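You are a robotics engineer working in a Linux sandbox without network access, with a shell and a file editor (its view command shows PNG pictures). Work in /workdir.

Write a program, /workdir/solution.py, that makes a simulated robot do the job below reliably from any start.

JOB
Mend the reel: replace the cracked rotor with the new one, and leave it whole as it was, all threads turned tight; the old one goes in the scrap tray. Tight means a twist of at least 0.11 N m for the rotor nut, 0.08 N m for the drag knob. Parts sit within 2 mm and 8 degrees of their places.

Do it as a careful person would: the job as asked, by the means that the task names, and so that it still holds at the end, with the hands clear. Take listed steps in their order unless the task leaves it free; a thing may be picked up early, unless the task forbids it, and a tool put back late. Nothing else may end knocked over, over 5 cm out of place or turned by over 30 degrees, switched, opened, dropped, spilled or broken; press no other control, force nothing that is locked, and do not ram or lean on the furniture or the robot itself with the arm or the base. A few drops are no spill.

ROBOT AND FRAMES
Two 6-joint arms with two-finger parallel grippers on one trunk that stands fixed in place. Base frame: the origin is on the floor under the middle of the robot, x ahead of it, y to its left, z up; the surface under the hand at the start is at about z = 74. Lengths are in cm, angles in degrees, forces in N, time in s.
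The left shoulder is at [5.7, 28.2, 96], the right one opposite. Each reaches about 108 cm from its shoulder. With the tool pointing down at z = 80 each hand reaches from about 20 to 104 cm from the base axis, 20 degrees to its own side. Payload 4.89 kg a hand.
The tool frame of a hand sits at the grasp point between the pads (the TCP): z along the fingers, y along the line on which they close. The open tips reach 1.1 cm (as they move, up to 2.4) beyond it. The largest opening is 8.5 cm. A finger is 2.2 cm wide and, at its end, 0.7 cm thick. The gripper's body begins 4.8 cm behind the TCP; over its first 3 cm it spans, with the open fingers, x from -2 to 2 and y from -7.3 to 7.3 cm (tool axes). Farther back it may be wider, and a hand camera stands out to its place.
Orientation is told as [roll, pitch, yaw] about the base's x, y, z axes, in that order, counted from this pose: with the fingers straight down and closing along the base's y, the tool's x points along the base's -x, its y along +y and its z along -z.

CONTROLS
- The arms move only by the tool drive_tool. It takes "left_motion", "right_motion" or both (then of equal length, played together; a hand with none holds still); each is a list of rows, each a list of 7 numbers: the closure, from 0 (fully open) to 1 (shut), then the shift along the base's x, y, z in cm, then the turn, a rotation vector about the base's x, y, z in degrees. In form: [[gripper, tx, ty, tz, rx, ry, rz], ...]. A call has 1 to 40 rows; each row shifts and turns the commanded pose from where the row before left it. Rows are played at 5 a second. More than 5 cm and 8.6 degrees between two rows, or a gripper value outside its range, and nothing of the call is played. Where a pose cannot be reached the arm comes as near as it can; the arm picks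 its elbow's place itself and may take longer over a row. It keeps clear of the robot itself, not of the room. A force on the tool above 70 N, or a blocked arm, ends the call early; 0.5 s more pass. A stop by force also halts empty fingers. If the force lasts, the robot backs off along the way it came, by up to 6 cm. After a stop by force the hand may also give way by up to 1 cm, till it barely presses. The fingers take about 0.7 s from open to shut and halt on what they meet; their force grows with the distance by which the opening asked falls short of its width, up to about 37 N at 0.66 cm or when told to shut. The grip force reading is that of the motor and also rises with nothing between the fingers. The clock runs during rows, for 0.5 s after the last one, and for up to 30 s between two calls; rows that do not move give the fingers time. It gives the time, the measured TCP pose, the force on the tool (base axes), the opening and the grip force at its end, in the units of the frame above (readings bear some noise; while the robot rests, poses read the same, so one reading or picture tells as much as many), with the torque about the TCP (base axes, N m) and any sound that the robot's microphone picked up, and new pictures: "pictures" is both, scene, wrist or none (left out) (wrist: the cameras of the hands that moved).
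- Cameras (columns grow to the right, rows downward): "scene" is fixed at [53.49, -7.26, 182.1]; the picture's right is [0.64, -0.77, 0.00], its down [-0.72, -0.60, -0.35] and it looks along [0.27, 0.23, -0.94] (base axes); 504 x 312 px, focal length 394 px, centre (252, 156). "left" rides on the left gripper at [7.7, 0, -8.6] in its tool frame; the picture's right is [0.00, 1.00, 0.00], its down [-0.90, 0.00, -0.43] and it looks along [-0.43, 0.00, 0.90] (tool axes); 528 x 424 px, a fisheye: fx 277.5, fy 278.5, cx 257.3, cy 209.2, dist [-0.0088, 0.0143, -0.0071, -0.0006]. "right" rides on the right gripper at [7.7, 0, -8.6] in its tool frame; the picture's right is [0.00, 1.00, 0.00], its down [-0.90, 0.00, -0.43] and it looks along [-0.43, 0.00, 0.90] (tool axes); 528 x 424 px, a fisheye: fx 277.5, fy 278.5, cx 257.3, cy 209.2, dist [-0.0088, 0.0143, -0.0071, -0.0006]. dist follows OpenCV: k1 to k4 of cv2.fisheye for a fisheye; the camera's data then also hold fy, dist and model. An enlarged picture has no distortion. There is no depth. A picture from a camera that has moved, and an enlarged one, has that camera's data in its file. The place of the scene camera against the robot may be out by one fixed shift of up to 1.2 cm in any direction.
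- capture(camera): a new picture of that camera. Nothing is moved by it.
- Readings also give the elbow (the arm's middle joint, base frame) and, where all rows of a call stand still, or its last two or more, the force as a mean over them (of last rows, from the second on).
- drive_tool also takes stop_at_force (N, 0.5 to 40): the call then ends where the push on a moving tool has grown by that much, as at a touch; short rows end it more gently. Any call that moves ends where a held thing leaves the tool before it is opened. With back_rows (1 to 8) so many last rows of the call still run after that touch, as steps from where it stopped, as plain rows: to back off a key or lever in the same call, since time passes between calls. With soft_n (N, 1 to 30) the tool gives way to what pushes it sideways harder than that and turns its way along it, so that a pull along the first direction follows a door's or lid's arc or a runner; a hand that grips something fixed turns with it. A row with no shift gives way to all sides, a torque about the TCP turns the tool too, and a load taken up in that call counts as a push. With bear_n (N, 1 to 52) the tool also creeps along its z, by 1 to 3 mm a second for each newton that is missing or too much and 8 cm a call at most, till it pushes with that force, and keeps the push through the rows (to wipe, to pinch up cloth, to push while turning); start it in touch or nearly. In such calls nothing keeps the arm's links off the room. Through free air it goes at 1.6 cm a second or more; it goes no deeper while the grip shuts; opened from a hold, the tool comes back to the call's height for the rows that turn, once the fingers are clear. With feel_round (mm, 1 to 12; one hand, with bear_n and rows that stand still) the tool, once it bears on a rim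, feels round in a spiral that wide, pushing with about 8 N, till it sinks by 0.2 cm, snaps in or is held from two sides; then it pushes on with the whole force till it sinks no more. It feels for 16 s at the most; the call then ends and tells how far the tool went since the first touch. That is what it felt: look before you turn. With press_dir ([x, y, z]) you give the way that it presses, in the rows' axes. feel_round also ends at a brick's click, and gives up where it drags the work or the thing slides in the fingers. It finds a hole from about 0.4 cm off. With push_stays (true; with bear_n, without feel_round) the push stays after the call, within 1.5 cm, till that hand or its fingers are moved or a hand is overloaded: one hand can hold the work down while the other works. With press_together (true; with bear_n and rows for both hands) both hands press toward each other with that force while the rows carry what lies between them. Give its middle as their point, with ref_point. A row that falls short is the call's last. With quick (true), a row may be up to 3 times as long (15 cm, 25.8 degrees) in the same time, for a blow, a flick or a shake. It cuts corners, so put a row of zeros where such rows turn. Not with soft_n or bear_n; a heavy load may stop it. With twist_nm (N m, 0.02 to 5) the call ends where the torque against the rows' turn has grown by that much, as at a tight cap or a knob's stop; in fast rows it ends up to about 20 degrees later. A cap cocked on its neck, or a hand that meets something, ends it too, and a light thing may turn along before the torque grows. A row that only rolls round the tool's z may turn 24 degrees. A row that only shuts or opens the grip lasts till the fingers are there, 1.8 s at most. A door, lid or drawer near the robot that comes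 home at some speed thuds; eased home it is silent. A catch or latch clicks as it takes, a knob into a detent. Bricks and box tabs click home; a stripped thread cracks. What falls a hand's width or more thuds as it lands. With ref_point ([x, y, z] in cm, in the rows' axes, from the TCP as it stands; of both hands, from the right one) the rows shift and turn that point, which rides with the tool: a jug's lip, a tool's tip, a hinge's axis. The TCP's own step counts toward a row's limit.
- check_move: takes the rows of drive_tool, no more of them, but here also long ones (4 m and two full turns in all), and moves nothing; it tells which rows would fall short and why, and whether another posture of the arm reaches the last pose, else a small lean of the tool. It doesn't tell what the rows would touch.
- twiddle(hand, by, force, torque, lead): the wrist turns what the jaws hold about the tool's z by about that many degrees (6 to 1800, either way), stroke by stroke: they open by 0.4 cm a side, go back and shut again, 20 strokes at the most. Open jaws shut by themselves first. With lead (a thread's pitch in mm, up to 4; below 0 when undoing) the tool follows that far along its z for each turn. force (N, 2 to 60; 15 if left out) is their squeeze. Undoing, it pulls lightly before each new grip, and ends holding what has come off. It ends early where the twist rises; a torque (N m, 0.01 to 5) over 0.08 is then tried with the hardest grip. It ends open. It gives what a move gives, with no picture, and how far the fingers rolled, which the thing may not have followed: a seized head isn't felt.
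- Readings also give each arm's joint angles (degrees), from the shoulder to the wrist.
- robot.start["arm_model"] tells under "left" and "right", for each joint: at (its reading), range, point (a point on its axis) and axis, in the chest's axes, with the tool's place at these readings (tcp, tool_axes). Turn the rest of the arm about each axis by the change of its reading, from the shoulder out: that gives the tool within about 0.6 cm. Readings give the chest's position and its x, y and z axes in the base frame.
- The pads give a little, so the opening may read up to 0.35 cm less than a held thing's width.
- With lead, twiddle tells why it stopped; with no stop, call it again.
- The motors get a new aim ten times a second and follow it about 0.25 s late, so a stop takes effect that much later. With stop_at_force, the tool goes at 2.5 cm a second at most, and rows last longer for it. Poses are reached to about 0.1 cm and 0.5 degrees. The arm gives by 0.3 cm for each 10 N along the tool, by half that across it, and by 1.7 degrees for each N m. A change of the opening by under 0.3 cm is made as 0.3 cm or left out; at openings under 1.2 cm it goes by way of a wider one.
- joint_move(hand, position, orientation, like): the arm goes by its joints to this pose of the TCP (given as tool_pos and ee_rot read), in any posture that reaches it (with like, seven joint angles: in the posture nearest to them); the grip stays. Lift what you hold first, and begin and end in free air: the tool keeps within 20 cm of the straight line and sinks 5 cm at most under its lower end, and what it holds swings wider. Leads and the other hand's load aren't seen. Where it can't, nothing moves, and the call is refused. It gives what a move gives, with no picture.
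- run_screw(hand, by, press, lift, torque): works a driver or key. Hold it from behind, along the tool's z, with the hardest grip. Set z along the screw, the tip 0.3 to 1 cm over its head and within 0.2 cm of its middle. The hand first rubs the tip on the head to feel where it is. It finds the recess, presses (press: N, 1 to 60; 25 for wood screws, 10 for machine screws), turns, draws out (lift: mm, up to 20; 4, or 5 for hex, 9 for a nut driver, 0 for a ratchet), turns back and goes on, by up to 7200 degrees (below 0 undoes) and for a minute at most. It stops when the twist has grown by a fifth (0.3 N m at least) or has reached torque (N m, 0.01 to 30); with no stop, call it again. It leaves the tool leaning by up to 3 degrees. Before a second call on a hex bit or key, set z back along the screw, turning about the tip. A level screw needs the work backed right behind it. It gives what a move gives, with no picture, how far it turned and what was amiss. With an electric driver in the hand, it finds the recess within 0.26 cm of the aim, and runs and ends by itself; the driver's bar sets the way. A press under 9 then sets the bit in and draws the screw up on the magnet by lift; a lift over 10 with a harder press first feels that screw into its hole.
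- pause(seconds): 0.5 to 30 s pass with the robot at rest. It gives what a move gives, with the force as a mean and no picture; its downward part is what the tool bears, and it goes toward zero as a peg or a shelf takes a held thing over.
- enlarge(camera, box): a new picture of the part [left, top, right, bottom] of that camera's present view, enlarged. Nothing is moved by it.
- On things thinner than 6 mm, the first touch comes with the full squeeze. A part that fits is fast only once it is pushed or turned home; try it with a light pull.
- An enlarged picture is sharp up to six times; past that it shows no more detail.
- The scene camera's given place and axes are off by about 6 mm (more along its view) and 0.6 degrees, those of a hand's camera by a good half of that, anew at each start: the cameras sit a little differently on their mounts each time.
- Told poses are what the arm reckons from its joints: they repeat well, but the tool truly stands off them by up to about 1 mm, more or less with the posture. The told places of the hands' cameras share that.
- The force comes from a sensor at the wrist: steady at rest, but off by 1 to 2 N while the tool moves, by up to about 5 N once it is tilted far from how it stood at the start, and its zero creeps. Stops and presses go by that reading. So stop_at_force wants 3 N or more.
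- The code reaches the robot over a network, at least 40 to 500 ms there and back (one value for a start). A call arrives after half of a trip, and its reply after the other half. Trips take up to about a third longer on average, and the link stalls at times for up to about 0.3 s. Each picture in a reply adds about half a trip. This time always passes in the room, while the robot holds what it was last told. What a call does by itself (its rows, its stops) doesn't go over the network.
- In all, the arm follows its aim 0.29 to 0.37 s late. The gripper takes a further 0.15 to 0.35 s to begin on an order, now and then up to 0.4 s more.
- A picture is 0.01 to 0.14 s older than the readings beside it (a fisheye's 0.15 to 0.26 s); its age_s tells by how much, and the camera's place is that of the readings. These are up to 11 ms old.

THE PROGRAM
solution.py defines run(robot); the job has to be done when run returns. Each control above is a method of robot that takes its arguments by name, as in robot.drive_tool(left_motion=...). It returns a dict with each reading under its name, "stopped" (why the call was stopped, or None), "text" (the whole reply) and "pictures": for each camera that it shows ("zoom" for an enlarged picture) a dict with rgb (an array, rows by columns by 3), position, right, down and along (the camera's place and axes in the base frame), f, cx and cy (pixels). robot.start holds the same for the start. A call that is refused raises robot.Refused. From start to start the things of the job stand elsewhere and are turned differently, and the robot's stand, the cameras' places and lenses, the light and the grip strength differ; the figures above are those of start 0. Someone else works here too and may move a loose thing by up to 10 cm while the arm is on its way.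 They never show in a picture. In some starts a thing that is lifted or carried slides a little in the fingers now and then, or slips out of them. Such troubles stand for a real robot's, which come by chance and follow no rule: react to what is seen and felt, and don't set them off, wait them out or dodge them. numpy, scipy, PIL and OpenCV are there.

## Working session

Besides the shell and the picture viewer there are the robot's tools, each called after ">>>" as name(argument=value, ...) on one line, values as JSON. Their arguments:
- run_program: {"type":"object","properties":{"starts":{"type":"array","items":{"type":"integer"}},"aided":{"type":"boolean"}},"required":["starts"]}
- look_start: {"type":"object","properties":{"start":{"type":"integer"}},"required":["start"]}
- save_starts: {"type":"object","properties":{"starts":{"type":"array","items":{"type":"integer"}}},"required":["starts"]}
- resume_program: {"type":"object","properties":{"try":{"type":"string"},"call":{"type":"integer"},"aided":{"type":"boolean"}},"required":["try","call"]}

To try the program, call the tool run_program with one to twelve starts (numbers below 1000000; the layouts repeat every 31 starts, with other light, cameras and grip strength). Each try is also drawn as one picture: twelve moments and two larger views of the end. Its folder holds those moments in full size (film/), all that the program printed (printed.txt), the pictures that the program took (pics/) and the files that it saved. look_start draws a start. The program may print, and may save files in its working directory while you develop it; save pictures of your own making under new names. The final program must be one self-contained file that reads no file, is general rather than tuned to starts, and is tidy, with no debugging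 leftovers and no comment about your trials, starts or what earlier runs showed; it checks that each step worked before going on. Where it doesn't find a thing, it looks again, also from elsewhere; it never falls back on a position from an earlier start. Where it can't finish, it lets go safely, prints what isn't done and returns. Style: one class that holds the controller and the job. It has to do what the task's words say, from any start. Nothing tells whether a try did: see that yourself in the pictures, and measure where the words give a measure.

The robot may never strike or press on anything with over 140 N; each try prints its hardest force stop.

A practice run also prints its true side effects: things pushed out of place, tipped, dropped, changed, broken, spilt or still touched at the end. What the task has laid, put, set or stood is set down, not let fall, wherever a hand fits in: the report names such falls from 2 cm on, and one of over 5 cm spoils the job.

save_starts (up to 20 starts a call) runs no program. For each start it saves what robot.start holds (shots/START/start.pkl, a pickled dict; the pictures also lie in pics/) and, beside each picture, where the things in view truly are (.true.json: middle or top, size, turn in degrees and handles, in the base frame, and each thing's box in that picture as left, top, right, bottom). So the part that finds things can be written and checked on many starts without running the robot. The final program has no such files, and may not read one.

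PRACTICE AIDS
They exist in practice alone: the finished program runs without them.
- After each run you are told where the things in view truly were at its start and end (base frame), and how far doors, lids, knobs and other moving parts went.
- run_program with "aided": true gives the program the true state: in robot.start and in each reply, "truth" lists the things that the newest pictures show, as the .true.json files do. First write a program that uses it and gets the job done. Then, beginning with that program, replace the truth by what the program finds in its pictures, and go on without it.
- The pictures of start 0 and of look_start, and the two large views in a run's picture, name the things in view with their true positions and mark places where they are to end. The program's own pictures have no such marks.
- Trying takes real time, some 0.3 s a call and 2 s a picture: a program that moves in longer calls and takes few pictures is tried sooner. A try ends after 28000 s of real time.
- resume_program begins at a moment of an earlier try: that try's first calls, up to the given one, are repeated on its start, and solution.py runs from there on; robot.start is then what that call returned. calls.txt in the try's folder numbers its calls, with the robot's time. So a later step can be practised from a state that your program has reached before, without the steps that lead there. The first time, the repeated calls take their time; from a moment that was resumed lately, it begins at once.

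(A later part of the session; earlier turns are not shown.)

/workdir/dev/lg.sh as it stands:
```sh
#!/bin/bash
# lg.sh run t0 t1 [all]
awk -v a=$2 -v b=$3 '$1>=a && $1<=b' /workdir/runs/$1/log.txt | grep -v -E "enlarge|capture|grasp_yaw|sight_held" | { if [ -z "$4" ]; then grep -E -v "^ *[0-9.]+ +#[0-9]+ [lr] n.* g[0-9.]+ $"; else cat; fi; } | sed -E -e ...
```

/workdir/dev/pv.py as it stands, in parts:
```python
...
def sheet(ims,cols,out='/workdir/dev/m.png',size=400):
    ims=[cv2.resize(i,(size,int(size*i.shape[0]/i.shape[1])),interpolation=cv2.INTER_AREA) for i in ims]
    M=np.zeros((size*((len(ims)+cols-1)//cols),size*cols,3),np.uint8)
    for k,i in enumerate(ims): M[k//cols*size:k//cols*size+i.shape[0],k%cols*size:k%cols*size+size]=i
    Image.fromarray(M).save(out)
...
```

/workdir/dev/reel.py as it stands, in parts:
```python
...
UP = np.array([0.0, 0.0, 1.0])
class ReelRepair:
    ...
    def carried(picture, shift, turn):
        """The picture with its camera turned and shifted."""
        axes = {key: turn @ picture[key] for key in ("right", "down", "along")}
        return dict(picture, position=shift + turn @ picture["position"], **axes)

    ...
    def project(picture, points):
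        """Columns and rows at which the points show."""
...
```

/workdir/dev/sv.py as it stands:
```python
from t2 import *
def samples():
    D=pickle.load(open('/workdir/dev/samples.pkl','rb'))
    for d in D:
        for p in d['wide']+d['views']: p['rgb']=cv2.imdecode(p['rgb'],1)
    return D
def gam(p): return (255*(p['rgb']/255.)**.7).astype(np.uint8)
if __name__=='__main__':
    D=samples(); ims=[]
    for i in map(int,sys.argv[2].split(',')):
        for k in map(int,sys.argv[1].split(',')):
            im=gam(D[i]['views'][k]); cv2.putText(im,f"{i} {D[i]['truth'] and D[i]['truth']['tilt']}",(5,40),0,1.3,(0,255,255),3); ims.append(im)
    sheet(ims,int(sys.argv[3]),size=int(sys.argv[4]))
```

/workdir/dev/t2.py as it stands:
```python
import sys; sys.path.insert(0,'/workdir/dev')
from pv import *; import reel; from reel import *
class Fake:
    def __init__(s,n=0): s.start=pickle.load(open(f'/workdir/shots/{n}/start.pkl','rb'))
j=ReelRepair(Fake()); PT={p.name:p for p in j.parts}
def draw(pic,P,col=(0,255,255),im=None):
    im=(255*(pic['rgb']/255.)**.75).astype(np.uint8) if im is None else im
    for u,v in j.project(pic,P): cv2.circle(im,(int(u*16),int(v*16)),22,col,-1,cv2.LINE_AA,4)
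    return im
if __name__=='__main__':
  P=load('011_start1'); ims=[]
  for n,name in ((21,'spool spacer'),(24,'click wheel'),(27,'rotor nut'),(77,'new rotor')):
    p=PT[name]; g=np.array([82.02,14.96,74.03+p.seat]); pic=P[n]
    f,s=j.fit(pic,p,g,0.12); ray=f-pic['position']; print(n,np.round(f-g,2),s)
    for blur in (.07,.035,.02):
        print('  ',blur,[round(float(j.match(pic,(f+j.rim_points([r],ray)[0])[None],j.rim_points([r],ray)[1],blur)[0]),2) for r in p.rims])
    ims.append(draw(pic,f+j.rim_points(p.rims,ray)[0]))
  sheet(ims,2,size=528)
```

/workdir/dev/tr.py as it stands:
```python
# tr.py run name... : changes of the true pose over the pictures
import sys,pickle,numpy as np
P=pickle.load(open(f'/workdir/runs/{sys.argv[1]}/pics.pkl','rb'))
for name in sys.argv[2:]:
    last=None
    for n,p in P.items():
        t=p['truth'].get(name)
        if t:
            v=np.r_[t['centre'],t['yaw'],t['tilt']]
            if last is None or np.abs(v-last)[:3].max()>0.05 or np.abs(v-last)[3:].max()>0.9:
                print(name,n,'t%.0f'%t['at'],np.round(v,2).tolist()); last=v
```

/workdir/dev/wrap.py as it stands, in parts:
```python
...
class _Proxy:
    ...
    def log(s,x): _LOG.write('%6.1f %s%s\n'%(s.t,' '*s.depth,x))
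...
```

```bash
cd /workdir; W=190 dev/lg.sh 015_start34 425 730 | cut -c1-190 | head -100
```

```text
 425.6 #185 r n23 sf5 p[82.01,-5.04,88.8] e[0.01,-0.02,0.51] r[-0.4,0.4,-89.1] F[0.6,-0.4,0.5] Mz0.03 w4.19 g34.8 stop 23  FORCE
 425.6 < slide_on -> True 
 428.6 > seated (new rotor) 
 428.6 > find_on_shaft (new rotor) 
 432.0 < fit (new rotor,[82.02,-5.03,83.21],0.20) -> ([81.98,-5.01,83.21],0.61) T rotor [82.0,-4.98] z83.2 hd181.0 tilt0
 432.0 < find_on_shaft -> True 
 432.0 < bail_heading ([82.02,-5.03,83.21]) -> -179.00 T rotor [82.0,-4.98] z83.2 hd181.0 tilt0 T cracked rotor [83.42,-24.7] z74.4 hd269.0 tilt0
 432.0 < seated -> True 
 432.0 < mount -> True 
 432.0 < transfer -> None 
 432.0 > transfer (rotor nut,g) 
 432.0 > take (rotor nut) 
 432.0 > approach (rotor nut) 
 434.7 < fit (rotor nut,[66.78,-16.45,74.01],1.50) -> ([66.79,-16.37,74.01],0.65) T rotor nut [66.7,-16.4] z74.0 hd260.0 tilt0
 438.9 < fit (rotor nut,[66.79,-16.37,74.01],0.60) -> ([66.8,-16.39,74.01],0.71) T rotor nut [66.7,-16.4] z74.0 hd260.0 tilt0
 438.9 < approach -> True 
 444.9 < fit (rotor nut,[66.8,-16.39,74.01],0.60) -> ([66.84,-16.39,74.01],0.71) T rotor nut [66.8,-16.4] z74.0 hd259.0 tilt0
 446.6 < take -> True {offset=[0.0,0.02,2.56],force=-0.10,turn=125.50}
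 446.6 > mount (rotor nut) 
 448.4 #203 r n4 p[66.79,-16.37,91.28] e[-0.01,0.02,-0.02] r[0.3,0.1,-0.3] F[0.7,-0.1,-0.6] Mz0.0 w0.0 g28.4 heard: thud | stop 4  LEFT
 448.4 < mount -> False 
 448.4 > recover (rotor nut) 
 451.0 > find (rotor nut) 
 453.1 > spot (rotor nut,74.01) 
 453.1 < fit (rotor nut,[67.0,-15.75,74.01],0.60) -> ([67.12,-15.73,74.01],0.63) T rotor nut [67.0,-15.8] z74.0 hd251.0 tilt0
 453.1 < spot -> [67.12,-15.73,74.01] 
 453.1 < find -> None 
 453.1 < recover -> None 
 453.1 > take (rotor nut) 
 453.1 > approach (rotor nut) 
 454.8 < fit (rotor nut,[67.12,-15.73,74.01],1.50) -> ([67.11,-15.76,74.01],0.64) T rotor nut [67.0,-15.8] z74.0 hd251.0 tilt0
 459.3 < fit (rotor nut,[67.11,-15.76,74.01],0.60) -> ([67.07,-15.74,74.01],0.71) T rotor nut [67.0,-15.8] z74.0 hd251.0 tilt0
 459.3 < approach -> True 
 465.1 < fit (rotor nut,[67.07,-15.74,74.01],0.60) -> ([67.14,-15.8,74.01],0.70) T rotor nut [67.0,-15.8] z74.0 hd252.0 tilt1
 466.8 < take -> True {offset=[-0.05,0.01,2.53],force=0.00,turn=125.20}
 466.8 > mount (rotor nut) 
 468.4 #221 r n4 p[67.01,-15.8,91.99] e[-0.06,-0.06,-0.11] r[0.0,0.0,0.0] F[0.2,0.2,-0.7] Mz0.03 w0.0 g26.8 stop 4  LEFT
 468.4 < mount -> False 
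 468.4 > recover (rotor nut) 
 471.0 > find (rotor nut) 
 473.1 > spot (rotor nut,74.01) 
 473.1 < fit (rotor nut,[67.25,-14.75,74.01],0.60) -> ([67.48,-14.61,74.01],0.50) 
 473.1 < spot -> [67.48,-14.61,74.01] 
 473.1 < find -> None 
 473.1 < recover -> None 
 473.1 > take (rotor nut) 
 473.1 > approach (rotor nut) 
 474.9 < fit (rotor nut,[67.48,-14.61,74.01],1.50) -> ([67.55,-14.66,74.01],0.55) 
 484.9 < fit (rotor nut,[67.55,-14.66,74.01],0.60) -> ([67.49,-14.68,74.01],0.57) 
 484.9 < approach -> True 
 490.7 < fit (rotor nut,[67.49,-14.68,74.01],0.60) -> ([67.5,-14.7,74.01],0.47) T rotor nut [67.4,-14.7] z74.0 hd254.0 tilt180
 492.4 < take -> True {offset=[-0.01,-0.0,2.52],force=0.10,turn=125.20}
 492.4 > mount (rotor nut) 
 499.2 > has_slid (rotor nut) 
 499.2 < fit (rotor nut,[82.0,-5.02,95.48],0.60) -> ([82.0,-5.05,95.48],0.62) T rotor nut [82.0,-5.0] z95.5 hd76.0 tilt180
 499.2 < has_slid -> False 
 499.2 > slide_on (rotor nut) 
 505.0 < slide_on -> True 
 505.0 > screw_on (rotor nut) 
 716.1 < screw_on -> False 
 718.9 < mount -> False 
 718.9 > recover (rotor nut) 
 720.9 > find_on_shaft (rotor nut) 
 723.0 < fit (rotor nut,[82.02,-5.03,87.21],0.20) -> ([81.96,-4.99,87.21],0.58) 
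 723.0 < find_on_shaft -> True 
 723.0 < recover -> None 
 723.0 > take (rotor nut) 
```

```bash
cd /workdir; W=150 dev/lg.sh 015_start34 499 620 all | cut -c1-150 | awk 'NR<42'; python3 dev/tr.py 015_start34 "rotor nut" rotor | tail -22 | cut -c1-150
```

```text
 499.2 #242 r n4 p[82.01,-5.02,98.0] e[-0.01,0.01,-0.01] r[0.1,-0.1,-178.0] F[0.5,0.1,-0.4] Mz0.01 w2.44 g35.0 
 499.2 > has_slid (rotor nut) 
 499.2 < fit (rotor nut,[82.0,-5.02,95.48],0.60) -> ([82.0,-5.05,95.48],0.62) T rotor nut [82.0,-5.0] z95.5 hd76.0 tilt180
 499.2 < has_slid -> False 
 499.2 > slide_on (rotor nut) 
 500.4 #244 r n1 p[82.02,-5.04,96.68] e[-0.02,-0.01,0.05] r[0.1,-0.1,-177.9] F[0.1,0.0,-0.7] Mz0.03 w2.44 g35.0 
 501.6 #245 r n2 p[82.0,-5.03,96.29] e[-0.04,-0.0,-0.04] r[0.1,-0.1,-177.9] F[0.1,-0.3,-0.2] Mz0.05 w2.44 g35.1 
 505.0 #246 r n13 sf5 p[82.02,-5.04,89.79] e[-0.02,-0.01,-0.04] r[0.1,-0.1,-177.9] F[0.5,0.1,-0.4] Mz0.03 w2.44 g35.2 
 505.0 < slide_on -> True 
 505.0 > screw_on (rotor nut) 
 506.0 #247 r n1 p[82.02,-5.02,89.73] e[-0.02,0.01,0.0] r[0.1,-0.1,-177.9] F[0.4,-0.1,0.2] Mz0.04 w2.44 g35.0 
 509.6 #248 r n14 {'twist_nm': 0.15} p[81.97,-5.02,89.68] e[-0.07,0.01,0.04] r[-0.1,0.1,-148.0] F[0.3,0.0,2.0] Mz0.04 w2.41 g34.7 
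 515.0 #249 r n17 p[81.98,-5.02,90.16] e[-0.04,0.01,-0.11] r[0.1,-0.1,-178.4] F[0.4,0.1,-0.5] Mz0.0 w2.41 g34.6 
 518.6 #250 r n14 {'twist_nm': 0.15} p[82.0,-5.02,90.13] e[-0.02,0.01,0.06] r[0.1,0.0,-147.8] F[0.4,-0.1,2.5] Mz0.04 w2.41 g34.9 
 524.6 #251 r n17 p[81.99,-5.01,90.14] e[-0.03,0.02,-0.04] r[0.1,-0.1,-178.5] F[0.3,0.2,-0.4] Mz0.02 w2.41 g35.0 
 528.2 #252 r n14 {'twist_nm': 0.15} p[81.98,-5.04,90.08] e[-0.04,-0.01,0.03] r[-0.1,-0.1,-147.9] F[0.7,-0.1,2.5] Mz0.05 w2.41 g34.7 
 533.8 #253 r n17 p[82.03,-5.02,90.07] e[0.01,0.01,-0.02] r[0.0,0.0,-178.4] F[0.4,0.0,0.0] Mz0.03 w2.44 g35.3 
 537.4 #254 r n14 {'twist_nm': 0.15} p[82.01,-4.99,89.98] e[-0.01,0.04,0.0] r[-0.3,-0.1,-147.8] F[0.0,-0.3,2.8] Mz0.06 w2.44 g34.5 
 543.0 #255 r n17 p[82.0,-4.99,89.95] e[-0.02,0.04,-0.04] r[0.1,-0.2,-178.4] F[0.4,-0.1,0.0] Mz0.01 w2.44 g34.7 
 546.6 #256 r n14 {'twist_nm': 0.15} p[82.03,-5.04,89.93] e[0.01,-0.01,0.07] r[0.1,0.1,-148.2] F[0.1,-0.3,4.9] Mz0.05 w2.44 g34.6 
 552.4 #257 r n17 p[82.0,-5.04,89.85] e[-0.02,-0.01,-0.05] r[0.1,-0.2,-178.1] F[0.5,-0.3,0.0] Mz0.0 w2.41 g34.7 
 555.8 #258 r n13 {'twist_nm': 0.15} p[81.98,-5.02,89.84] e[-0.04,0.01,0.07] r[0.1,0.0,-114.0] F[1.3,0.2,2.0] Mz0.03 w2.41 g34.8 
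 558.0 #259 r n7 {'twist_nm': 0.08} p[81.95,-5.03,89.84] e[-0.07,0.0,0.08] r[0.1,0.0,-148.0] F[0.2,0.3,3.2] Mz0.03 w2.41 g34.7 
 563.6 #260 r n17 p[81.97,-5.04,89.74] e[-0.05,-0.01,-0.07] r[0.1,-0.2,-178.1] F[0.4,0.0,0.0] Mz0.04 w2.41 g34.9 
 572.5 #261 r n40 {'twist_nm': 0.08} p[82.03,-5.03,89.75] e[0.01,0.0,0.06] r[0.1,-0.2,-13.5] F[0.6,0.1,-0.4] Mz0.01 w2.41 g34.9 
 578.7 #262 r n27 {'twist_nm': 0.08} p[82.01,-5.02,89.75] e[-0.01,0.01,0.1] r[0.0,-0.2,-148.3] F[0.5,0.1,-0.2] Mz0.02 w2.41 g35.0 
 584.1 #263 r n17 p[82.01,-4.99,89.89] e[-0.01,0.04,0.13] r[-0.1,-0.1,-178.0] F[0.4,0.0,-0.4] Mz0.02 w2.41 g34.7 
 592.9 #264 r n40 {'twist_nm': 0.08} p[82.0,-5.01,89.89] e[-0.02,0.02,0.05] r[-0.2,0.0,-13.2] F[0.1,0.1,-0.1] Mz0.02 w2.41 g34.7 
 599.1 #265 r n27 {'twist_nm': 0.08} p[82.01,-5.0,89.89] e[-0.01,0.03,0.09] r[-0.2,0.0,-148.1] F[0.3,0.1,0.0] Mz0.03 w2.41 g34.6 
 604.8 #266 r n17 p[82.01,-5.0,89.85] e[-0.01,0.03,0.09] r[0.0,-0.2,-178.3] F[0.2,-0.3,0.3] Mz0.02 w2.41 g34.3 
 613.5 #267 r n40 {'twist_nm': 0.08} p[82.02,-5.02,89.85] e[-0.0,0.01,0.05] r[-0.1,-0.2,-13.5] F[0.7,0.3,0.1] Mz0.01 w2.41 g34.3 
 619.7 #268 r n27 {'twist_nm': 0.08} p[82.01,-5.01,89.84] e[-0.01,0.02,0.08] r[-0.2,-0.2,-148.3] F[0.5,0.1,-0.3] Mz0.02 w2.41 g34.8 
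rotor nut 53 t465 [67.0, -15.8, 74.5, -18.0, 1.0]
rotor nut 59 t491 [67.4, -14.7, 74.5, -16.0, 180.0]
rotor nut 60 t499 [82.0, -5.0, 96.0, 166.0, 180.0]
rotor nut 63 t748 [82.0, -5.0, 95.9, -29.0, 180.0]
rotor nut 64 t975 [81.9, -5.0, 87.7, -177.0, 180.0]
rotor nut 66 t1000 [82.0, -5.0, 95.9, 152.0, 180.0]
rotor nut 69 t1248 [82.0, -5.1, 96.1, -29.0, 180.0]
rotor nut 70 t1473 [81.9, -5.0, 87.7, -179.0, 180.0]
rotor nut 72 t1498 [81.9, -5.1, 95.9, 151.0, 180.0]
rotor nut 73 t1513 [66.7, -16.4, 74.5, 93.0, 180.0]
rotor nut 77 t1530 [82.2, -5.0, 96.0, -84.0, 180.0]
rotor nut 78 t1769 [81.9, -5.0, 87.7, 123.0, 180.0]
rotor 1 t5 [85.1, 26.4, 77.1, 82.0, 0.0]
rotor 33 t373 [85.2, 26.4, 77.1, 82.0, 0.0]
rotor 35 t398 [48.5, -22.6, 77.1, 1.0, 0.0]
rotor 41 t418 [80.8, -5.0, 97.3, -89.0, 0.0]
rotor 42 t432 [80.7, -5.0, 86.3, -89.0, 0.0]
rotor 63 t748 [80.7, -4.8, 86.3, -98.0, 0.0]
rotor 64 t975 [80.8, -4.5, 86.3, -111.0, 0.0]
rotor 69 t1248 [80.8, -4.4, 86.3, -120.0, 0.0]
rotor 70 t1473 [81.0, -4.1, 86.3, -134.0, 0.0]
rotor 78 t1769 [81.1, -4.1, 86.3, -139.0, 0.0]
```

```bash
cd /workdir; W=170 dev/lg.sh 015_start41 660 790 | grep -v -E "> (take|approach|spot|set_down|lay_aside)|< (approach|recover|transfer)" | head -70; python3 dev/tr.py 015_start41 spool "spool spacer" | tail -14 | cut -c1-150;  python3 dev/tr.py 015_start40 spool "cracked rotor"| tail -14 | cut -c1-150
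```

```text
 663.6 < fit (spool spacer,[54.05,0.48,74.02],0.60) -> ([54.1,0.49,74.02],0.68) T spool spacer [54.1,0.5] z74.0 hd180.0 tilt0
 671.1 < fit (spool spacer,[54.1,0.49,74.02],0.60) -> ([54.14,0.52,74.02],0.61) T spool spacer [54.1,0.5] z74.0 hd180.0 tilt0
 673.4 < take -> True {offset=[-0.02,0.01,2.63],force=-0.50,turn=0.00}
 673.4 > mount (spool spacer) 
 674.9 #285 l n2 p[54.14,0.51,84.64] e[0.04,0.02,0.0] r[0.1,0.1,0.0] F[0.6,-0.6,-0.3] Mz0.01 w0.0 g26.6 stop 2  LEFT
 674.9 < mount -> False 
 674.9 > recover (spool spacer) 
 678.2 > find (spool spacer) 
 680.1 < fit (spool spacer,[51.5,3.25,74.02],0.60) -> ([51.58,3.34,74.02],0.60) T spool spacer [51.7,3.3] z74.0 hd94.0 tilt180
 680.1 < spot -> [51.58,3.34,74.02] 
 680.1 < find -> None 
 683.2 < fit (spool spacer,[51.58,3.34,74.02],1.50) -> ([51.62,3.32,74.02],0.60) T spool spacer [51.7,3.3] z74.0 hd94.0 tilt180
 688.5 < fit (spool spacer,[51.62,3.32,74.02],0.60) -> ([51.65,3.34,74.02],0.62) T spool spacer [51.7,3.3] z74.0 hd94.0 tilt180
 695.8 < fit (spool spacer,[51.65,3.34,74.02],0.60) -> ([51.61,3.38,74.02],0.48) T spool spacer [51.6,3.4] z74.0 hd93.0 tilt180
 698.1 < take -> True {offset=[0.07,-0.0,2.64],force=-0.20,turn=-45.00}
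 698.1 > mount (spool spacer) 
 704.5 > has_slid (spool spacer) 
 704.5 < fit (spool spacer,[81.86,4.98,95.34],0.60) -> ([81.89,4.97,95.34],0.47) T spool spacer [81.9,5.0] z95.3 hd93.0 tilt180
 704.5 < has_slid -> False 
 704.5 > slide_on (spool spacer) 
 711.1 #309 l n10 sf5 p[82.07,4.99,92.07] e[0.04,-0.03,0.46] r[0.0,0.0,45.0] F[0.6,-0.6,0.4] Mz0.03 w1.56 g36.5 stop 10  FORCE
 711.1 < slide_on -> True 
 714.4 > seated (spool spacer) 
 714.4 > find_on_shaft (spool spacer) 
 716.8 < fit (spool spacer,[81.98,4.97,89.47],0.20) -> ([82.0,4.93,89.47],0.67) T spool spacer [82.0,4.9] z89.4 hd93.0 tilt180
 716.8 < find_on_shaft -> True 
 716.8 < seated -> True 
 716.8 < mount -> True 
 716.8 > transfer (spool,g) 
 720.5 < fit (spool,[52.56,10.76,74.02],1.50) -> ([52.53,10.81,74.02],0.68) T spool [52.6,10.8] z74.0 hd180.0 tilt0
 725.5 < fit (spool,[52.53,10.81,74.02],0.60) -> ([52.53,10.78,74.02],0.71) T spool [52.6,10.8] z74.0 hd180.0 tilt0
 733.8 < fit (spool,[52.53,10.78,74.02],0.60) -> ([52.56,10.73,74.02],0.69) T spool [52.6,10.8] z74.0 hd180.0 tilt0
 736.1 < take -> True {offset=[-0.06,-0.03,6.09],force=-0.10,turn=0.00}
 736.1 > mount (spool) 
 741.0 #327 l n13 p[79.08,5.53,100.21] e[-2.9,0.56,-0.11] r[-0.2,0.1,0.0] F[-0.5,-0.4,-0.6] Mz0.01 w0.0 g21.0 heard: thud | stop 12  LEFT
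 741.0 < mount -> False 
 741.0 > recover (spool) 
 744.3 > find_on_shaft (spool) 
 746.6 < fit (spool,[81.98,4.97,86.12],0.20) -> ([82.02,4.96,86.12],0.20) T spool [66.7,23.1] z74.0 hd132.0 tilt0
 746.6 < fit (spool,[81.98,4.97,87.47],0.10) {depth=1.75,way=[0.0,0.0,1.0]} -> ([81.89,4.97,86.31],0.20) T spool [66.7,23.1] z74.0 hd132.0 tilt0
 746.6 < find_on_shaft -> False 
 746.6 > find (spool) 
 749.6 < fit (spool,[66.5,23.0,74.02],0.60) -> ([66.6,23.14,74.02],0.71) T spool [66.7,23.1] z74.0 hd132.0 tilt0
 749.6 < spot -> [66.6,23.14,74.02] 
 749.6 < find -> None 
 753.9 < fit (spool,[66.6,23.14,74.02],1.50) -> ([66.7,23.05,74.02],0.72) T spool [66.7,23.1] z74.0 hd132.0 tilt0
 758.5 < fit (spool,[66.7,23.05,74.02],0.60) -> ([66.69,23.02,74.02],0.73) T spool [66.7,23.1] z74.0 hd132.0 tilt0
 767.0 < fit (spool,[66.69,23.02,74.02],0.60) -> ([66.78,22.94,74.02],0.67) T spool [66.7,23.0] z74.0 hd134.0 tilt0
 769.3 < take -> True {offset=[-0.11,0.02,6.06],force=-0.10,turn=0.00}
 769.3 > mount (spool) 
 772.8 #349 l n12 p[71.02,17.82,96.66] e[-10.96,12.85,-3.66] r[0.0,0.0,0.0] F[-0.6,-0.9,-0.8] Mz0.01 w0.0 g19.2 stop 5  LEFT
 772.8 < mount -> False 
 772.8 > recover (spool) 
 775.9 > find (spool) 
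 778.0 < fit (spool,[68.0,36.5,74.02],0.60) -> ([68.04,36.76,74.02],0.18) 
 778.0 < fit (spool,[66.75,35.5,74.02],0.60) -> ([66.89,35.83,74.02],0.05) 
 778.0 < fit (spool,[68.25,33.25,74.02],0.60) -> ([68.23,33.31,74.02],0.10) 
 778.0 < spot -> None 
 778.0 > search (spool,<lambda>) 
 782.7 < fit (spool,[87.25,0.25,74.02],0.60) -> ([87.8,0.1,74.02],0.16) 
 782.7 < fit (spool,[81.25,6.75,74.02],0.60) -> ([81.23,7.1,74.02],0.14) 
 782.7 < fit (spool,[85.75,0.0,74.02],0.60) -> ([85.5,0.53,74.02],0.20) 
 782.7 < spot -> None 
 787.9 < fit (spool,[88.5,5.75,74.02],0.60) -> ([88.64,5.66,74.02],0.19) 
 787.9 < fit (spool,[66.75,34.75,74.02],0.60) -> ([66.74,35.0,74.02],0.22) 
 787.9 < fit (spool,[81.0,3.0,74.02],0.60) -> ([81.43,3.11,74.02],0.12) 
 787.9 < spot -> None 
spool 1 t6 [82.0, 5.0, 89.2, -90.0, 0.0]
spool 15 t177 [52.6, 10.8, 77.1, -90.0, 0.0]
spool 79 t747 [66.7, 23.1, 77.1, -138.0, 0.0]
spool 86 t767 [66.7, 23.0, 77.1, -136.0, 0.0]
spool spacer 15 t177 [82.0, 5.0, 90.0, -90.0, 1.0]
spool spacer 17 t205 [54.1, 0.5, 74.5, -90.0, 0.0]
spool spacer 67 t680 [51.7, 3.3, 74.5, -176.0, 180.0]
spool spacer 72 t696 [51.6, 3.4, 74.5, -177.0, 180.0]
spool spacer 73 t704 [81.9, 5.0, 95.8, -177.0, 180.0]
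spool spacer 74 t717 [82.0, 4.9, 89.9, -177.0, 180.0]
spool 1 t6 [82.0, 10.0, 89.2, -90.0, 0.0]
spool 15 t170 [60.7, 21.0, 77.1, -90.0, 0.0]
spool 68 t686 [64.2, 28.8, 76.8, -5.0, 90.0]
cracked rotor 1 t6 [80.7, 10.0, 86.3, -90.0, 0.0]
cracked rotor 20 t342 [80.8, 10.0, 86.3, -90.0, 0.0]
cracked rotor 21 t359 [51.5, -8.7, 77.1, -170.0, 0.0]
cracked rotor 32 t398 [51.5, -8.8, 77.1, -170.0, 0.0]
cracked rotor 34 t404 [75.1, -18.8, 85.1, -180.0, 0.0]
cracked rotor 35 t415 [75.1, -18.0, 77.5, -176.0, 0.0]
```

View /workdir/runs/015_start41/film.png

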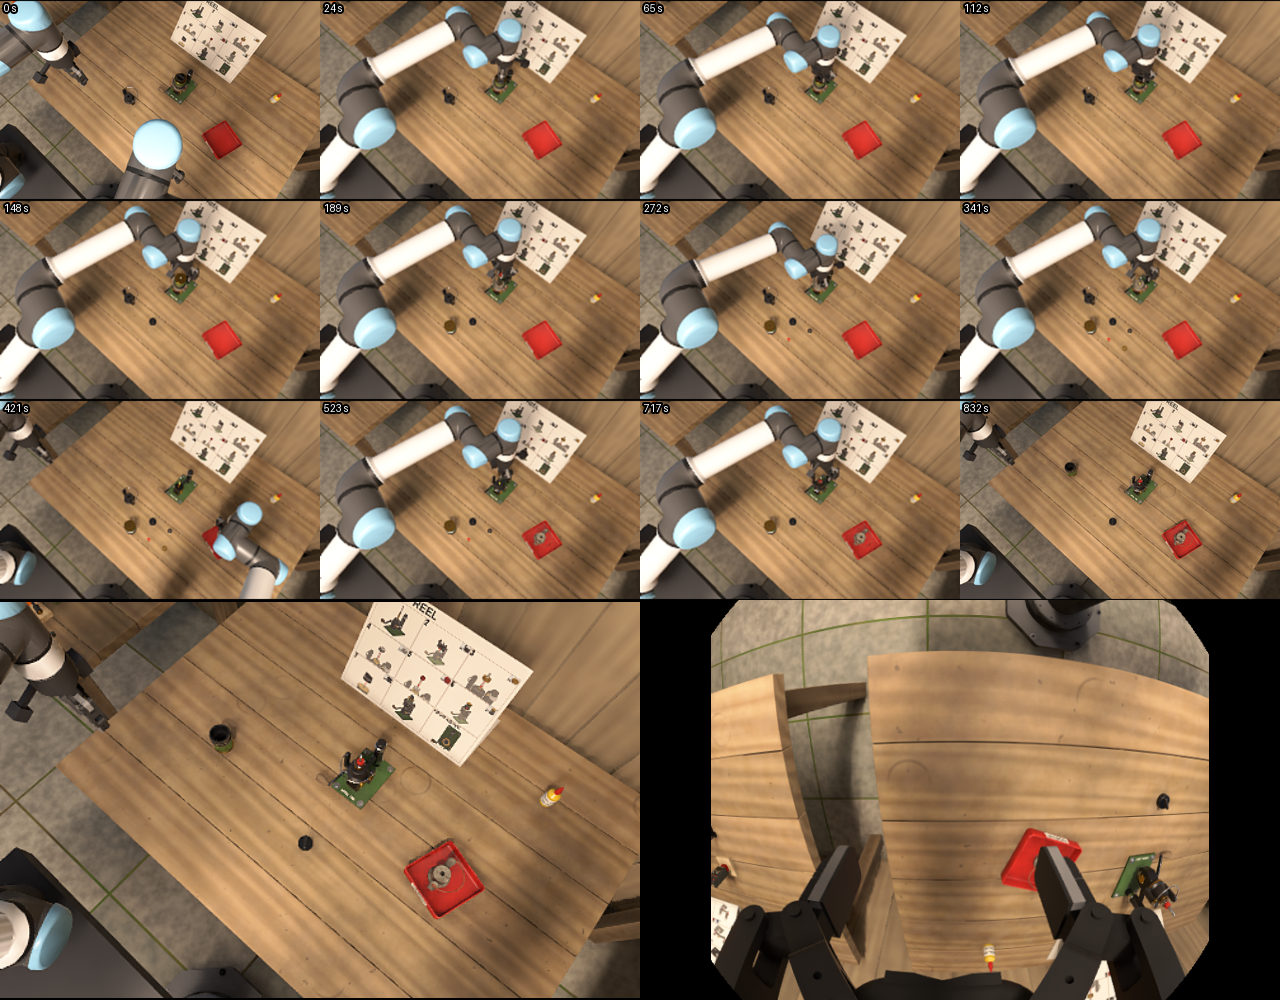

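```bash
cd /workdir/dev; python3 - <<'E'
from sv import *
D=samples()
for i,d in enumerate(D): print(i,d['name'],d['truth'] and (d['truth']['tilt'],d['truth']['yaw'],d['truth']['centre']),end=' | ')
E
python3 sv.py 0,2,4 3,19,28,20,10,12,13,18,35,7,15,14 9 190
```

```text
0 spool (90, -87.0, [64.9, 12.1, 76.8]) | 1 drag knob (143, -176.0, [47.1, 6.1, 75.2]) | 2 spool (90, -79.0, [61.0, 14.9, 76.8]) | 3 drag knob (143, -143.0, [54.5, 20.1, 75.2]) | 4 spool (90, -101.0, [71.9, 3.2, 76.8]) | 5 click wheel (180, -98.0, [66.0, 6.2, 74.4]) | 6 rotor nut (180, -121.0, [57.6, 4.3, 74.5]) | 7 new rotor (99, 37.0, [56.2, 32.3, 77.4]) | 8 spool spacer (90, -98.0, [53.0, -10.0, 74.8]) | 9 drag knob (143, -40.0, [52.2, 9.4, 75.2]) | 10 spool (83, -89.0, [74.8, 4.4, 77.1]) | 11 spool spacer (90, -20.0, [83.2, 11.9, 74.8]) | 12 click wheel (90, -71.0, [63.3, 5.4, 75.2]) | 13 rotor nut (90, 111.0, [72.9, -2.6, 75.3]) | 14 cracked rotor (99, 9.0, [55.6, 1.2, 77.4]) | 15 new rotor (66, -152.0, [70.1, 28.1, 76.7]) | 16 spool (90, -97.0, [71.3, 3.8, 76.8]) | 17 spool spacer (90, 139.0, [66.2, 12.5, 74.8]) | 18 click wheel (90, -99.0, [62.9, 4.8, 75.2]) | 19 drag knob (90, 178.0, [58.1, 10.2, 75.8]) | 20 spool (90, -80.0, [69.0, 6.7, 76.8]) | 21 click wheel (180, -123.0, [67.9, 15.8, 74.4]) | 22 drag knob (143, -173.0, [42.3, 27.8, 75.2]) | 23 spool (90, -104.0, [65.0, 9.1, 76.8]) | 24 spool spacer (180, -69.0, [39.6, 6.4, 74.5]) | 25 rotor nut (180, -65.0, [62.6, 2.9, 74.5]) | 26 cracked rotor (66, 112.0, [55.7, 5.8, 76.7]) | 27 new rotor (99, 4.0, [74.8, 32.3, 77.4]) | 28 drag knob (180, -152.0, [58.1, -3.4, 75.2]) | 29 spool spacer (180, -100.0, [56.8, 6.7, 74.5]) | 30 rotor nut (180, -76.0, [66.1, -7.3, 74.5]) | 31 cracked rotor (99, 104.0, [54.2, 17.0, 77.5]) | 32 new rotor (84, 22.0,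 [70.8, 0.3, 77.9]) | 33 drag knob (90, 39.0, [67.7, 4.1, 75.8]) | 34 spool (90, -109.0, [64.9, 2.7, 76.8]) | 35 spool spacer (90, -67.0, [55.8, 8.3, 74.8]) | 36 new rotor (66, 40.0, [76.0, 25.0, 76.7]) | 37 drag knob (107, -162.0, [54.8, -6.4, 75.7]) | 38 spool (90, -95.0, [56.6, 4.8, 76.8]) | 39 rotor nut (180, -138.0, [74.0, 11.4, 74.5]) | 40 cracked rotor (66, 157.0, [74.3, 32.4, 76.7]) | 41 new rotor (99, 110.0, [56.3, 33.0, 77.4]) | 42 spool (90, -109.0, [67.3, 15.7, 76.8]) | 
```

View /workdir/dev/m.png

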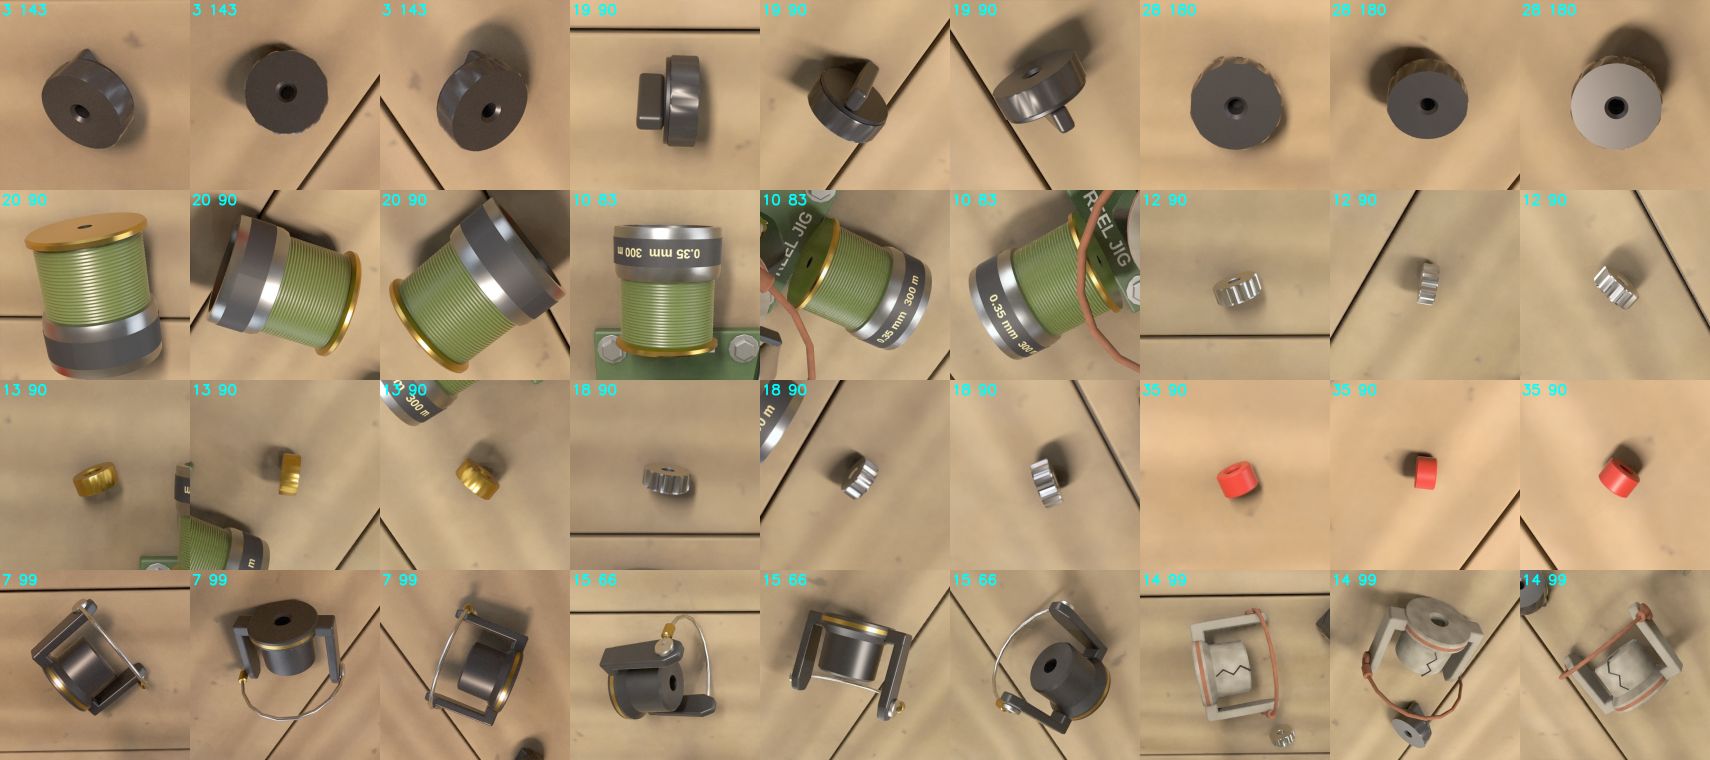

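```bash
cd /workdir/dev; cat > tp.py <<'E'
from sv import *
import time
ARC=np.linspace(-1.5,1.5,13)
ROT=dict(profile=((0.58,0),(2.7,0),(2.7,1.1),(2.1,1.6),(2.05,3.95),(0.58,4)),
  wires=(*[((-0.85,y,0.3),(-0.85,y,5.5),(-0.47,y,6.2),(0.47,y,6.2),(0.85,y,5.5),(0.85,y,0.3),(-0.85,y,0.3)) for y in (-3.95,-3.2,3.2,3.95)],
         np.c_[0.45+4.6*np.cos(ARC),4.25*np.sin(ARC),5.3+0.2*np.cos(ARC)]),
  rests=((0,0),(66,0),(99,180),(90,90),(90,-90),(175,180)))
def ring(r,b,h): return dict(profile=((b,0),(r,0),(r,h),(b,h)),wires=(),rests=((0,0),(90,0)))
SH={'drag knob':dict(profile=((0.45,0),(1.88,0),(1.88,1.25),(1.75,1.4),(0.4,1.4)),wires=[((-1.45,y,1.4),(-1.45,y,2.35),(1.45,y,2.35),(1.45,y,1.4)) for y in (-.33,.33)],
     rests=((0,0),(90,0),(90,60),(90,120),(107,0),(143,90),(180,0))),
'spool':dict(profile=((2.4,0),(2.65,0),(2.65,1.7),(2.33,2.3),(2.33,6.0),(2.75,6.0),(2.75,6.22),(0.34,6.25)),wires=(),rests=((0,0),(90,0),(180,0))),
'spool spacer':ring(.79,.42,1.02),'click wheel':ring(1.15,.42,.95),'rotor nut':ring(1.22,.6,1.0),'new rotor':ROT,'cracked rotor':ROT}
def skin(profile,wires,**_):
    rows=[]
    profile=np.array(profile,float); d=np.diff(profile,axis=0); n=np.c_[d[:,1],-d[:,0]]/np.linalg.norm(d,axis=1)[:,None]
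    def put(r,h,t,n1,n2,smooth):
        for a in np.radians(np.arange(0,360,15)):
            o=np.array([np.cos(a),np.sin(a),0]); f=lambda v:v[0]*o+v[1]*UP
            rows.append(np.r_[f((r,h)),np.cross(UP,o) if t is None else f(t),f(n1),f(n2),smooth])
    for i,(r,h) in enumerate(profile):
        put(r,h,None,n[max(i-1,0)],n[min(i,len(n)-1)],0)
    for (p,v,m) in zip(profile,d,n):
        if v[1]>0.8:
            k=max(int(v[1]/0.5),2)
            for s in (np.arange(k)+.5)/k: put(*(p+s*v),v/np.linalg.norm(v),m,m,1)
    for path in wires:
        path=np.array(path,float)
        for a,b in zip(path,path[1:]):
            k=max(int(np.linalg.norm(b-a)/.5),1)
            for s in (np.arange(k)+.5)/k: rows.append(np.r_[a+s*(b-a),(b-a)/np.linalg.norm(b-a),UP,-UP,0])
    R=np.array(rows,np.float32); return R[:,:3],R[:,3:6],R[:,6:9],R[:,9:12],R[:,12]>0
def field(pic,sigma):
    image = cv2.GaussianBlur(np.sqrt(pic["rgb"].astype(np.float32) / 255), (0, 0), sigma)
    across, down = (0.31 * sigma * cv2.Sobel(image, -1, *order) for order in ((1, 0), (0, 1)))
    xx, yy, xy = (across * across).sum(2), (down * down).sum(2), (across * down).sum(2)
    strength = np.sqrt(xx + yy) + 1e-6
    return (np.dstack([xx - yy, 2 * xy]) / (strength * (strength + 0.06))[..., None]).astype(np.float32)
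def fg(pic,wood):
    L=np.log(cv2.GaussianBlur(pic['rgb'],(0,0),1.5)+4.0)-wood
    red,blue,light=L[...,0]-L[...,1],L[...,2]-L[...,1],L[...,1]
    return ~((blue-red<0.11)&(red<0.15)&(blue>-0.2)&(light>-0.9)&(light<0.7))
def woodof(d): return np.log(np.median(d['wide'][1]['rgb'][:200,100:430].reshape(-1,3),axis=0)+4.0)
LAM=0.3
def score(pics,S,M,mid,blur,wood):
    P,T,N1,N2,sm=S; W=mid[:,None]+P@M.transpose(0,2,1); TT=T@M.transpose(0,2,1); out=[]
    for pic in pics:
        v=pic['position']-mid; dist=np.linalg.norm(v,axis=1); v=np.einsum('nij,ni->nj',M,v/dist[:,None])
        f1,f2=v@N1.T,v@N2.T; show=np.where(sm,np.abs(f1)<0.13,np.maximum(f1,f2)>0)
        sigma=max(0.8,blur*pic['f']/dist.mean())
        px=j.project(pic,W); u,w=np.moveaxis(j.project(pic,W+0.01*TT)-px,-1,0); px=px.astype(np.float32)
        e=cv2.remap(field(pic,sigma),px,None,cv2.INTER_LINEAR)
        e=(e[...,0]*(w*w-u*u)-e[...,1]*2*u*w)/(u*u+w*w+1e-12)
        s=(e*show).sum(1)/show.sum(1)
        if LAM: s=s+LAM*(cv2.remap(cv2.GaussianBlur(fg(pic,wood).astype(np.float32),(0,0),sigma),px,None,cv2.INTER_LINEAR).mean(1)-0.7)
        out.append(s)
    return np.mean(out,0)
def locate(pics,name,guess,span,wood,table=74.0,rng=np.random.default_rng(0),N=1500):
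    S=list(skin(**SH[name])); h=PT[name].height/2; S[0]=S[0]-h*UP; rad=PT[name].radius
    rests=np.array(SH[name]['rests'],float)[rng.integers(len(SH[name]['rests']),size=N)]
    R=Rotation.from_euler('ZYZ',np.c_[rng.uniform(0,360,N),rests],degrees=True)
    X=np.c_[guess[:2]+rng.uniform(-span,span,(N,2)),np.zeros(N)]
    size=0.06+0.05*rad
    for k,(keep,sh) in enumerate(((150,1),(100,.8),(60,.6),(40,.45),(20,.35),(10,.25),(5,.18),(3,.12),(1,.08))):
        M=R.as_matrix(); mid=np.c_[X[:,:2],table+X[:,2]-(M[:,2]@S[0].T).min(1)]
        s=score(pics,S,M,mid,max(size*sh,.025),wood); best=np.argsort(-s)[:keep]
        if keep==1: break
        n=N if k<3 else N//3
        idx=best[np.arange(n)%keep]; fresh=(np.arange(n)>=keep)[:,None]
        X=X[idx]+fresh*rng.normal(size=(n,3))*size*sh*np.array([1.2,1.2,.5]); X[:,2]=np.clip(X[:,2],-0.1,1.0)
        R=Rotation.from_rotvec(fresh*rng.normal(size=(n,3))*sh*np.array([4,4,12]),degrees=True)*R[idx]
    b=best[0]; return mid[b],R[b],s[b],X[b,2]
def show(pic,name,mid,R):
    P,T,N1,N2,sm=skin(**SH[name]); v=R.inv().apply(pic['position']-mid); v/=np.linalg.norm(v); f1,f2=N1@v,N2@v
    k=np.where(sm,abs(f1)<.13,np.maximum(f1,f2)>0); im=gam(pic)
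    for u,w in j.project(pic,mid+R.apply(P[k]-PT[name].height/2*UP)): cv2.circle(im,(int(u),int(w)),3,(0,255,255),-1)
    return im
if __name__=='__main__':
    D=samples(); ims=[]; rng=np.random.default_rng(1); LAM=float(sys.argv[1]); res={}
    for i,d in enumerate(D):
        t=d['truth']; t0=time.time(); pics=[d['views'][k] for k in eval(sys.argv[2])]; rad=PT[d['name']].radius
        mid,R,s,lift=locate(pics,d['name'],np.array(t['centre'][:2])+rng.uniform(-1,1,2)*(.2+.15*rad),0.4+0.25*rad,woodof(d))
        a=R.apply(UP); tilt=np.degrees(np.arccos(a[2])); res[i]=(mid,R)
        print(i,d['name'][-7:],'tilt %.0f/%.0f hd %.0f/%.0f s %.2f lift %.2f'%(tilt,t['tilt'],np.degrees(np.arctan2(a[1],a[0])),t['yaw'],s,lift),np.round(mid-t['centre'],2),'%.1fs'%(time.time()-t0))
        ims.append(show(d['views'][3],d['name'],mid,R))
    sheet(ims,9,size=200); pickle.dump(res,open('/workdir/dev/poses.pkl','wb'))
E
time python3 tp.py 0.3 "(0,3,4)"
```

```text
0 spool tilt 89/90 hd -177/-87 s 0.36 lift 0.10 [0.09 0.12 0.01] 1.5s
1 ag knob tilt 142/143 hd -88/-176 s 0.53 lift 0.05 [-0.03  0.09  0.08] 1.0s
2 spool tilt 91/90 hd -169/-79 s 0.35 lift 0.08 [0.03 0.02 0.08] 1.6s
3 ag knob tilt 142/143 hd 127/-143 s 0.43 lift -0.01 [-0.1  -0.04  0.03] 1.1s
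4 spool tilt 92/90 hd -11/-101 s 0.33 lift 0.22 [-0.08 -0.14  0.28] 1.4s
5 k wheel tilt 15/180 hd 117/-98 s 0.47 lift -0.06 [ 0.02 -0.02  0.3 ] 1.0s
6 tor nut tilt 3/180 hd -133/-121 s 0.64 lift 0.10 [-0.11  0.01  0.16] 1.0s
7 w rotor tilt 96/99 hd 129/37 s 0.27 lift -0.10 [-0.26 -0.33 -1.04] 1.5s
8  spacer tilt 96/90 hd -8/-98 s 0.50 lift 0.06 [-0.04 -0.03  0.1 ] 1.0s
9 ag knob tilt 142/143 hd -129/-40 s 0.42 lift -0.05 [-0.06 -0.01 -0.02] 1.1s
10 spool tilt 83/83 hd -1/-89 s 0.29 lift 0.01 [-0.05 -0.1  -0.08] 1.8s
11  spacer tilt 81/90 hd -179/-20 s 0.45 lift 0.14 [-0.64 -0.05  0.2 ] 1.0s
12 k wheel tilt 87/90 hd -161/-71 s 0.27 lift 0.11 [-0.16 -0.08  0.08] 1.0s
13 tor nut tilt 89/90 hd -159/111 s 0.37 lift 0.20 [-0.13 -0.16  0.12] 1.0s
14 d rotor tilt 99/99 hd 97/9 s 0.28 lift -0.10 [ 0.3  -0.25 -1.15] 1.5s
15 w rotor tilt 68/66 hd 103/-152 s 0.27 lift -0.10 [ 0.76 -0.29  0.97] 1.6s
16 spool tilt 90/90 hd -6/-97 s 0.30 lift 0.24 [-0.07 -0.17  0.18] 1.5s
17  spacer tilt 96/90 hd -131/139 s 0.51 lift -0.10 [-0.08 -0.02 -0.06] 0.9s
18 k wheel tilt 94/90 hd -11/-99 s 0.33 lift 0.10 [-0.16 -0.1   0.08] 1.0s
19 ag knob tilt 90/90 hd -92/178 s 0.41 lift 0.07 [0.1  0.   0.16] 1.1s
20 spool tilt 90/90 hd -170/-80 s 0.35 lift 0.14 [0.14 0.04 0.08] 1.5s
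21 k wheel tilt 8/180 hd 14/-123 s 0.49 lift -0.10 [ 0.02 -0.05  0.13] 0.9s
22 ag knob tilt 142/143 hd -86/-173 s 0.46 lift -0.08 [ 0.01 -0.01 -0.06] 1.0s
23 spool tilt 89/90 hd 165/-104 s 0.30 lift -0.10 [ 0.12 -0.03 -0.19] 1.4s
24  spacer tilt 2/180 hd -179/-69 s 0.77 lift -0.06 [ 0.09 -0.   -0.03] 1.0s
25 tor nut tilt 2/180 hd -120/-65 s 0.67 lift -0.01 [0.11 0.05 0.03] 1.0s
26 d rotor tilt 68/66 hd 9/112 s 0.30 lift -0.10 [-0.3  -0.74  0.96] 1.6s
27 w rotor tilt 95/99 hd 95/4 s 0.27 lift -0.09 [-0.17 -0.27 -0.99] 1.5s
28 ag knob tilt 176/180 hd 78/-152 s 0.47 lift 0.03 [0.01 0.   0.  ] 1.1s
29  spacer tilt 3/180 hd -150/-100 s 0.78 lift -0.09 [ 0.02 -0.06 -0.05] 1.0s
30 tor nut tilt 2/180 hd -165/-76 s 0.69 lift -0.01 [-0.06 -0.06  0.03] 1.1s
31 d rotor tilt 97/99 hd -166/104 s 0.31 lift -0.10 [ 0.11  0.34 -1.17] 1.5s
32 w rotor tilt 84/84 hd -90/22 s 0.27 lift 0.06 [-1.32  0.37  0.45] 1.4s
33 ag knob tilt 85/90 hd -52/39 s 0.32 lift 0.07 [0.68 0.43 0.24] 1.0s
34 spool tilt 91/90 hd -19/-109 s 0.30 lift -0.08 [ 0.06  0.12 -0.08] 1.4s
35  spacer tilt 88/90 hd -156/-67 s 0.57 lift -0.02 [ 0.01  0.02 -0.02] 1.0s
36 w rotor tilt 68/66 hd -36/40 s 0.29 lift -0.04 [0.16 0.81 0.95] 1.4s
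37 ag knob tilt 108/107 hd -53/-162 s 0.38 lift -0.02 [0.1  0.07 0.09] 1.1s
38 spool tilt 91/90 hd 174/-95 s 0.35 lift -0.10 [ 0.01 -0.04 -0.12] 1.6s
39 tor nut tilt 4/180 hd -101/-138 s 0.54 lift -0.10 [ 0.06  0.11 -0.02] 0.9s
40 d rotor tilt 67/66 hd 77/157 s 0.27 lift -0.10 [-0.77 -0.21  0.91] 1.4s
41 w rotor tilt 97/99 hd -159/110 s 0.28 lift -0.10 [ 0.23 -0.14 -1.1 ] 1.4s
42 spool tilt 90/90 hd -20/-109 s 0.28 lift -0.10 [ 0.03  0.12 -0.19] 1.4s
real	0m55.265s
user	1m27.320s
sys	0m5.755s
```

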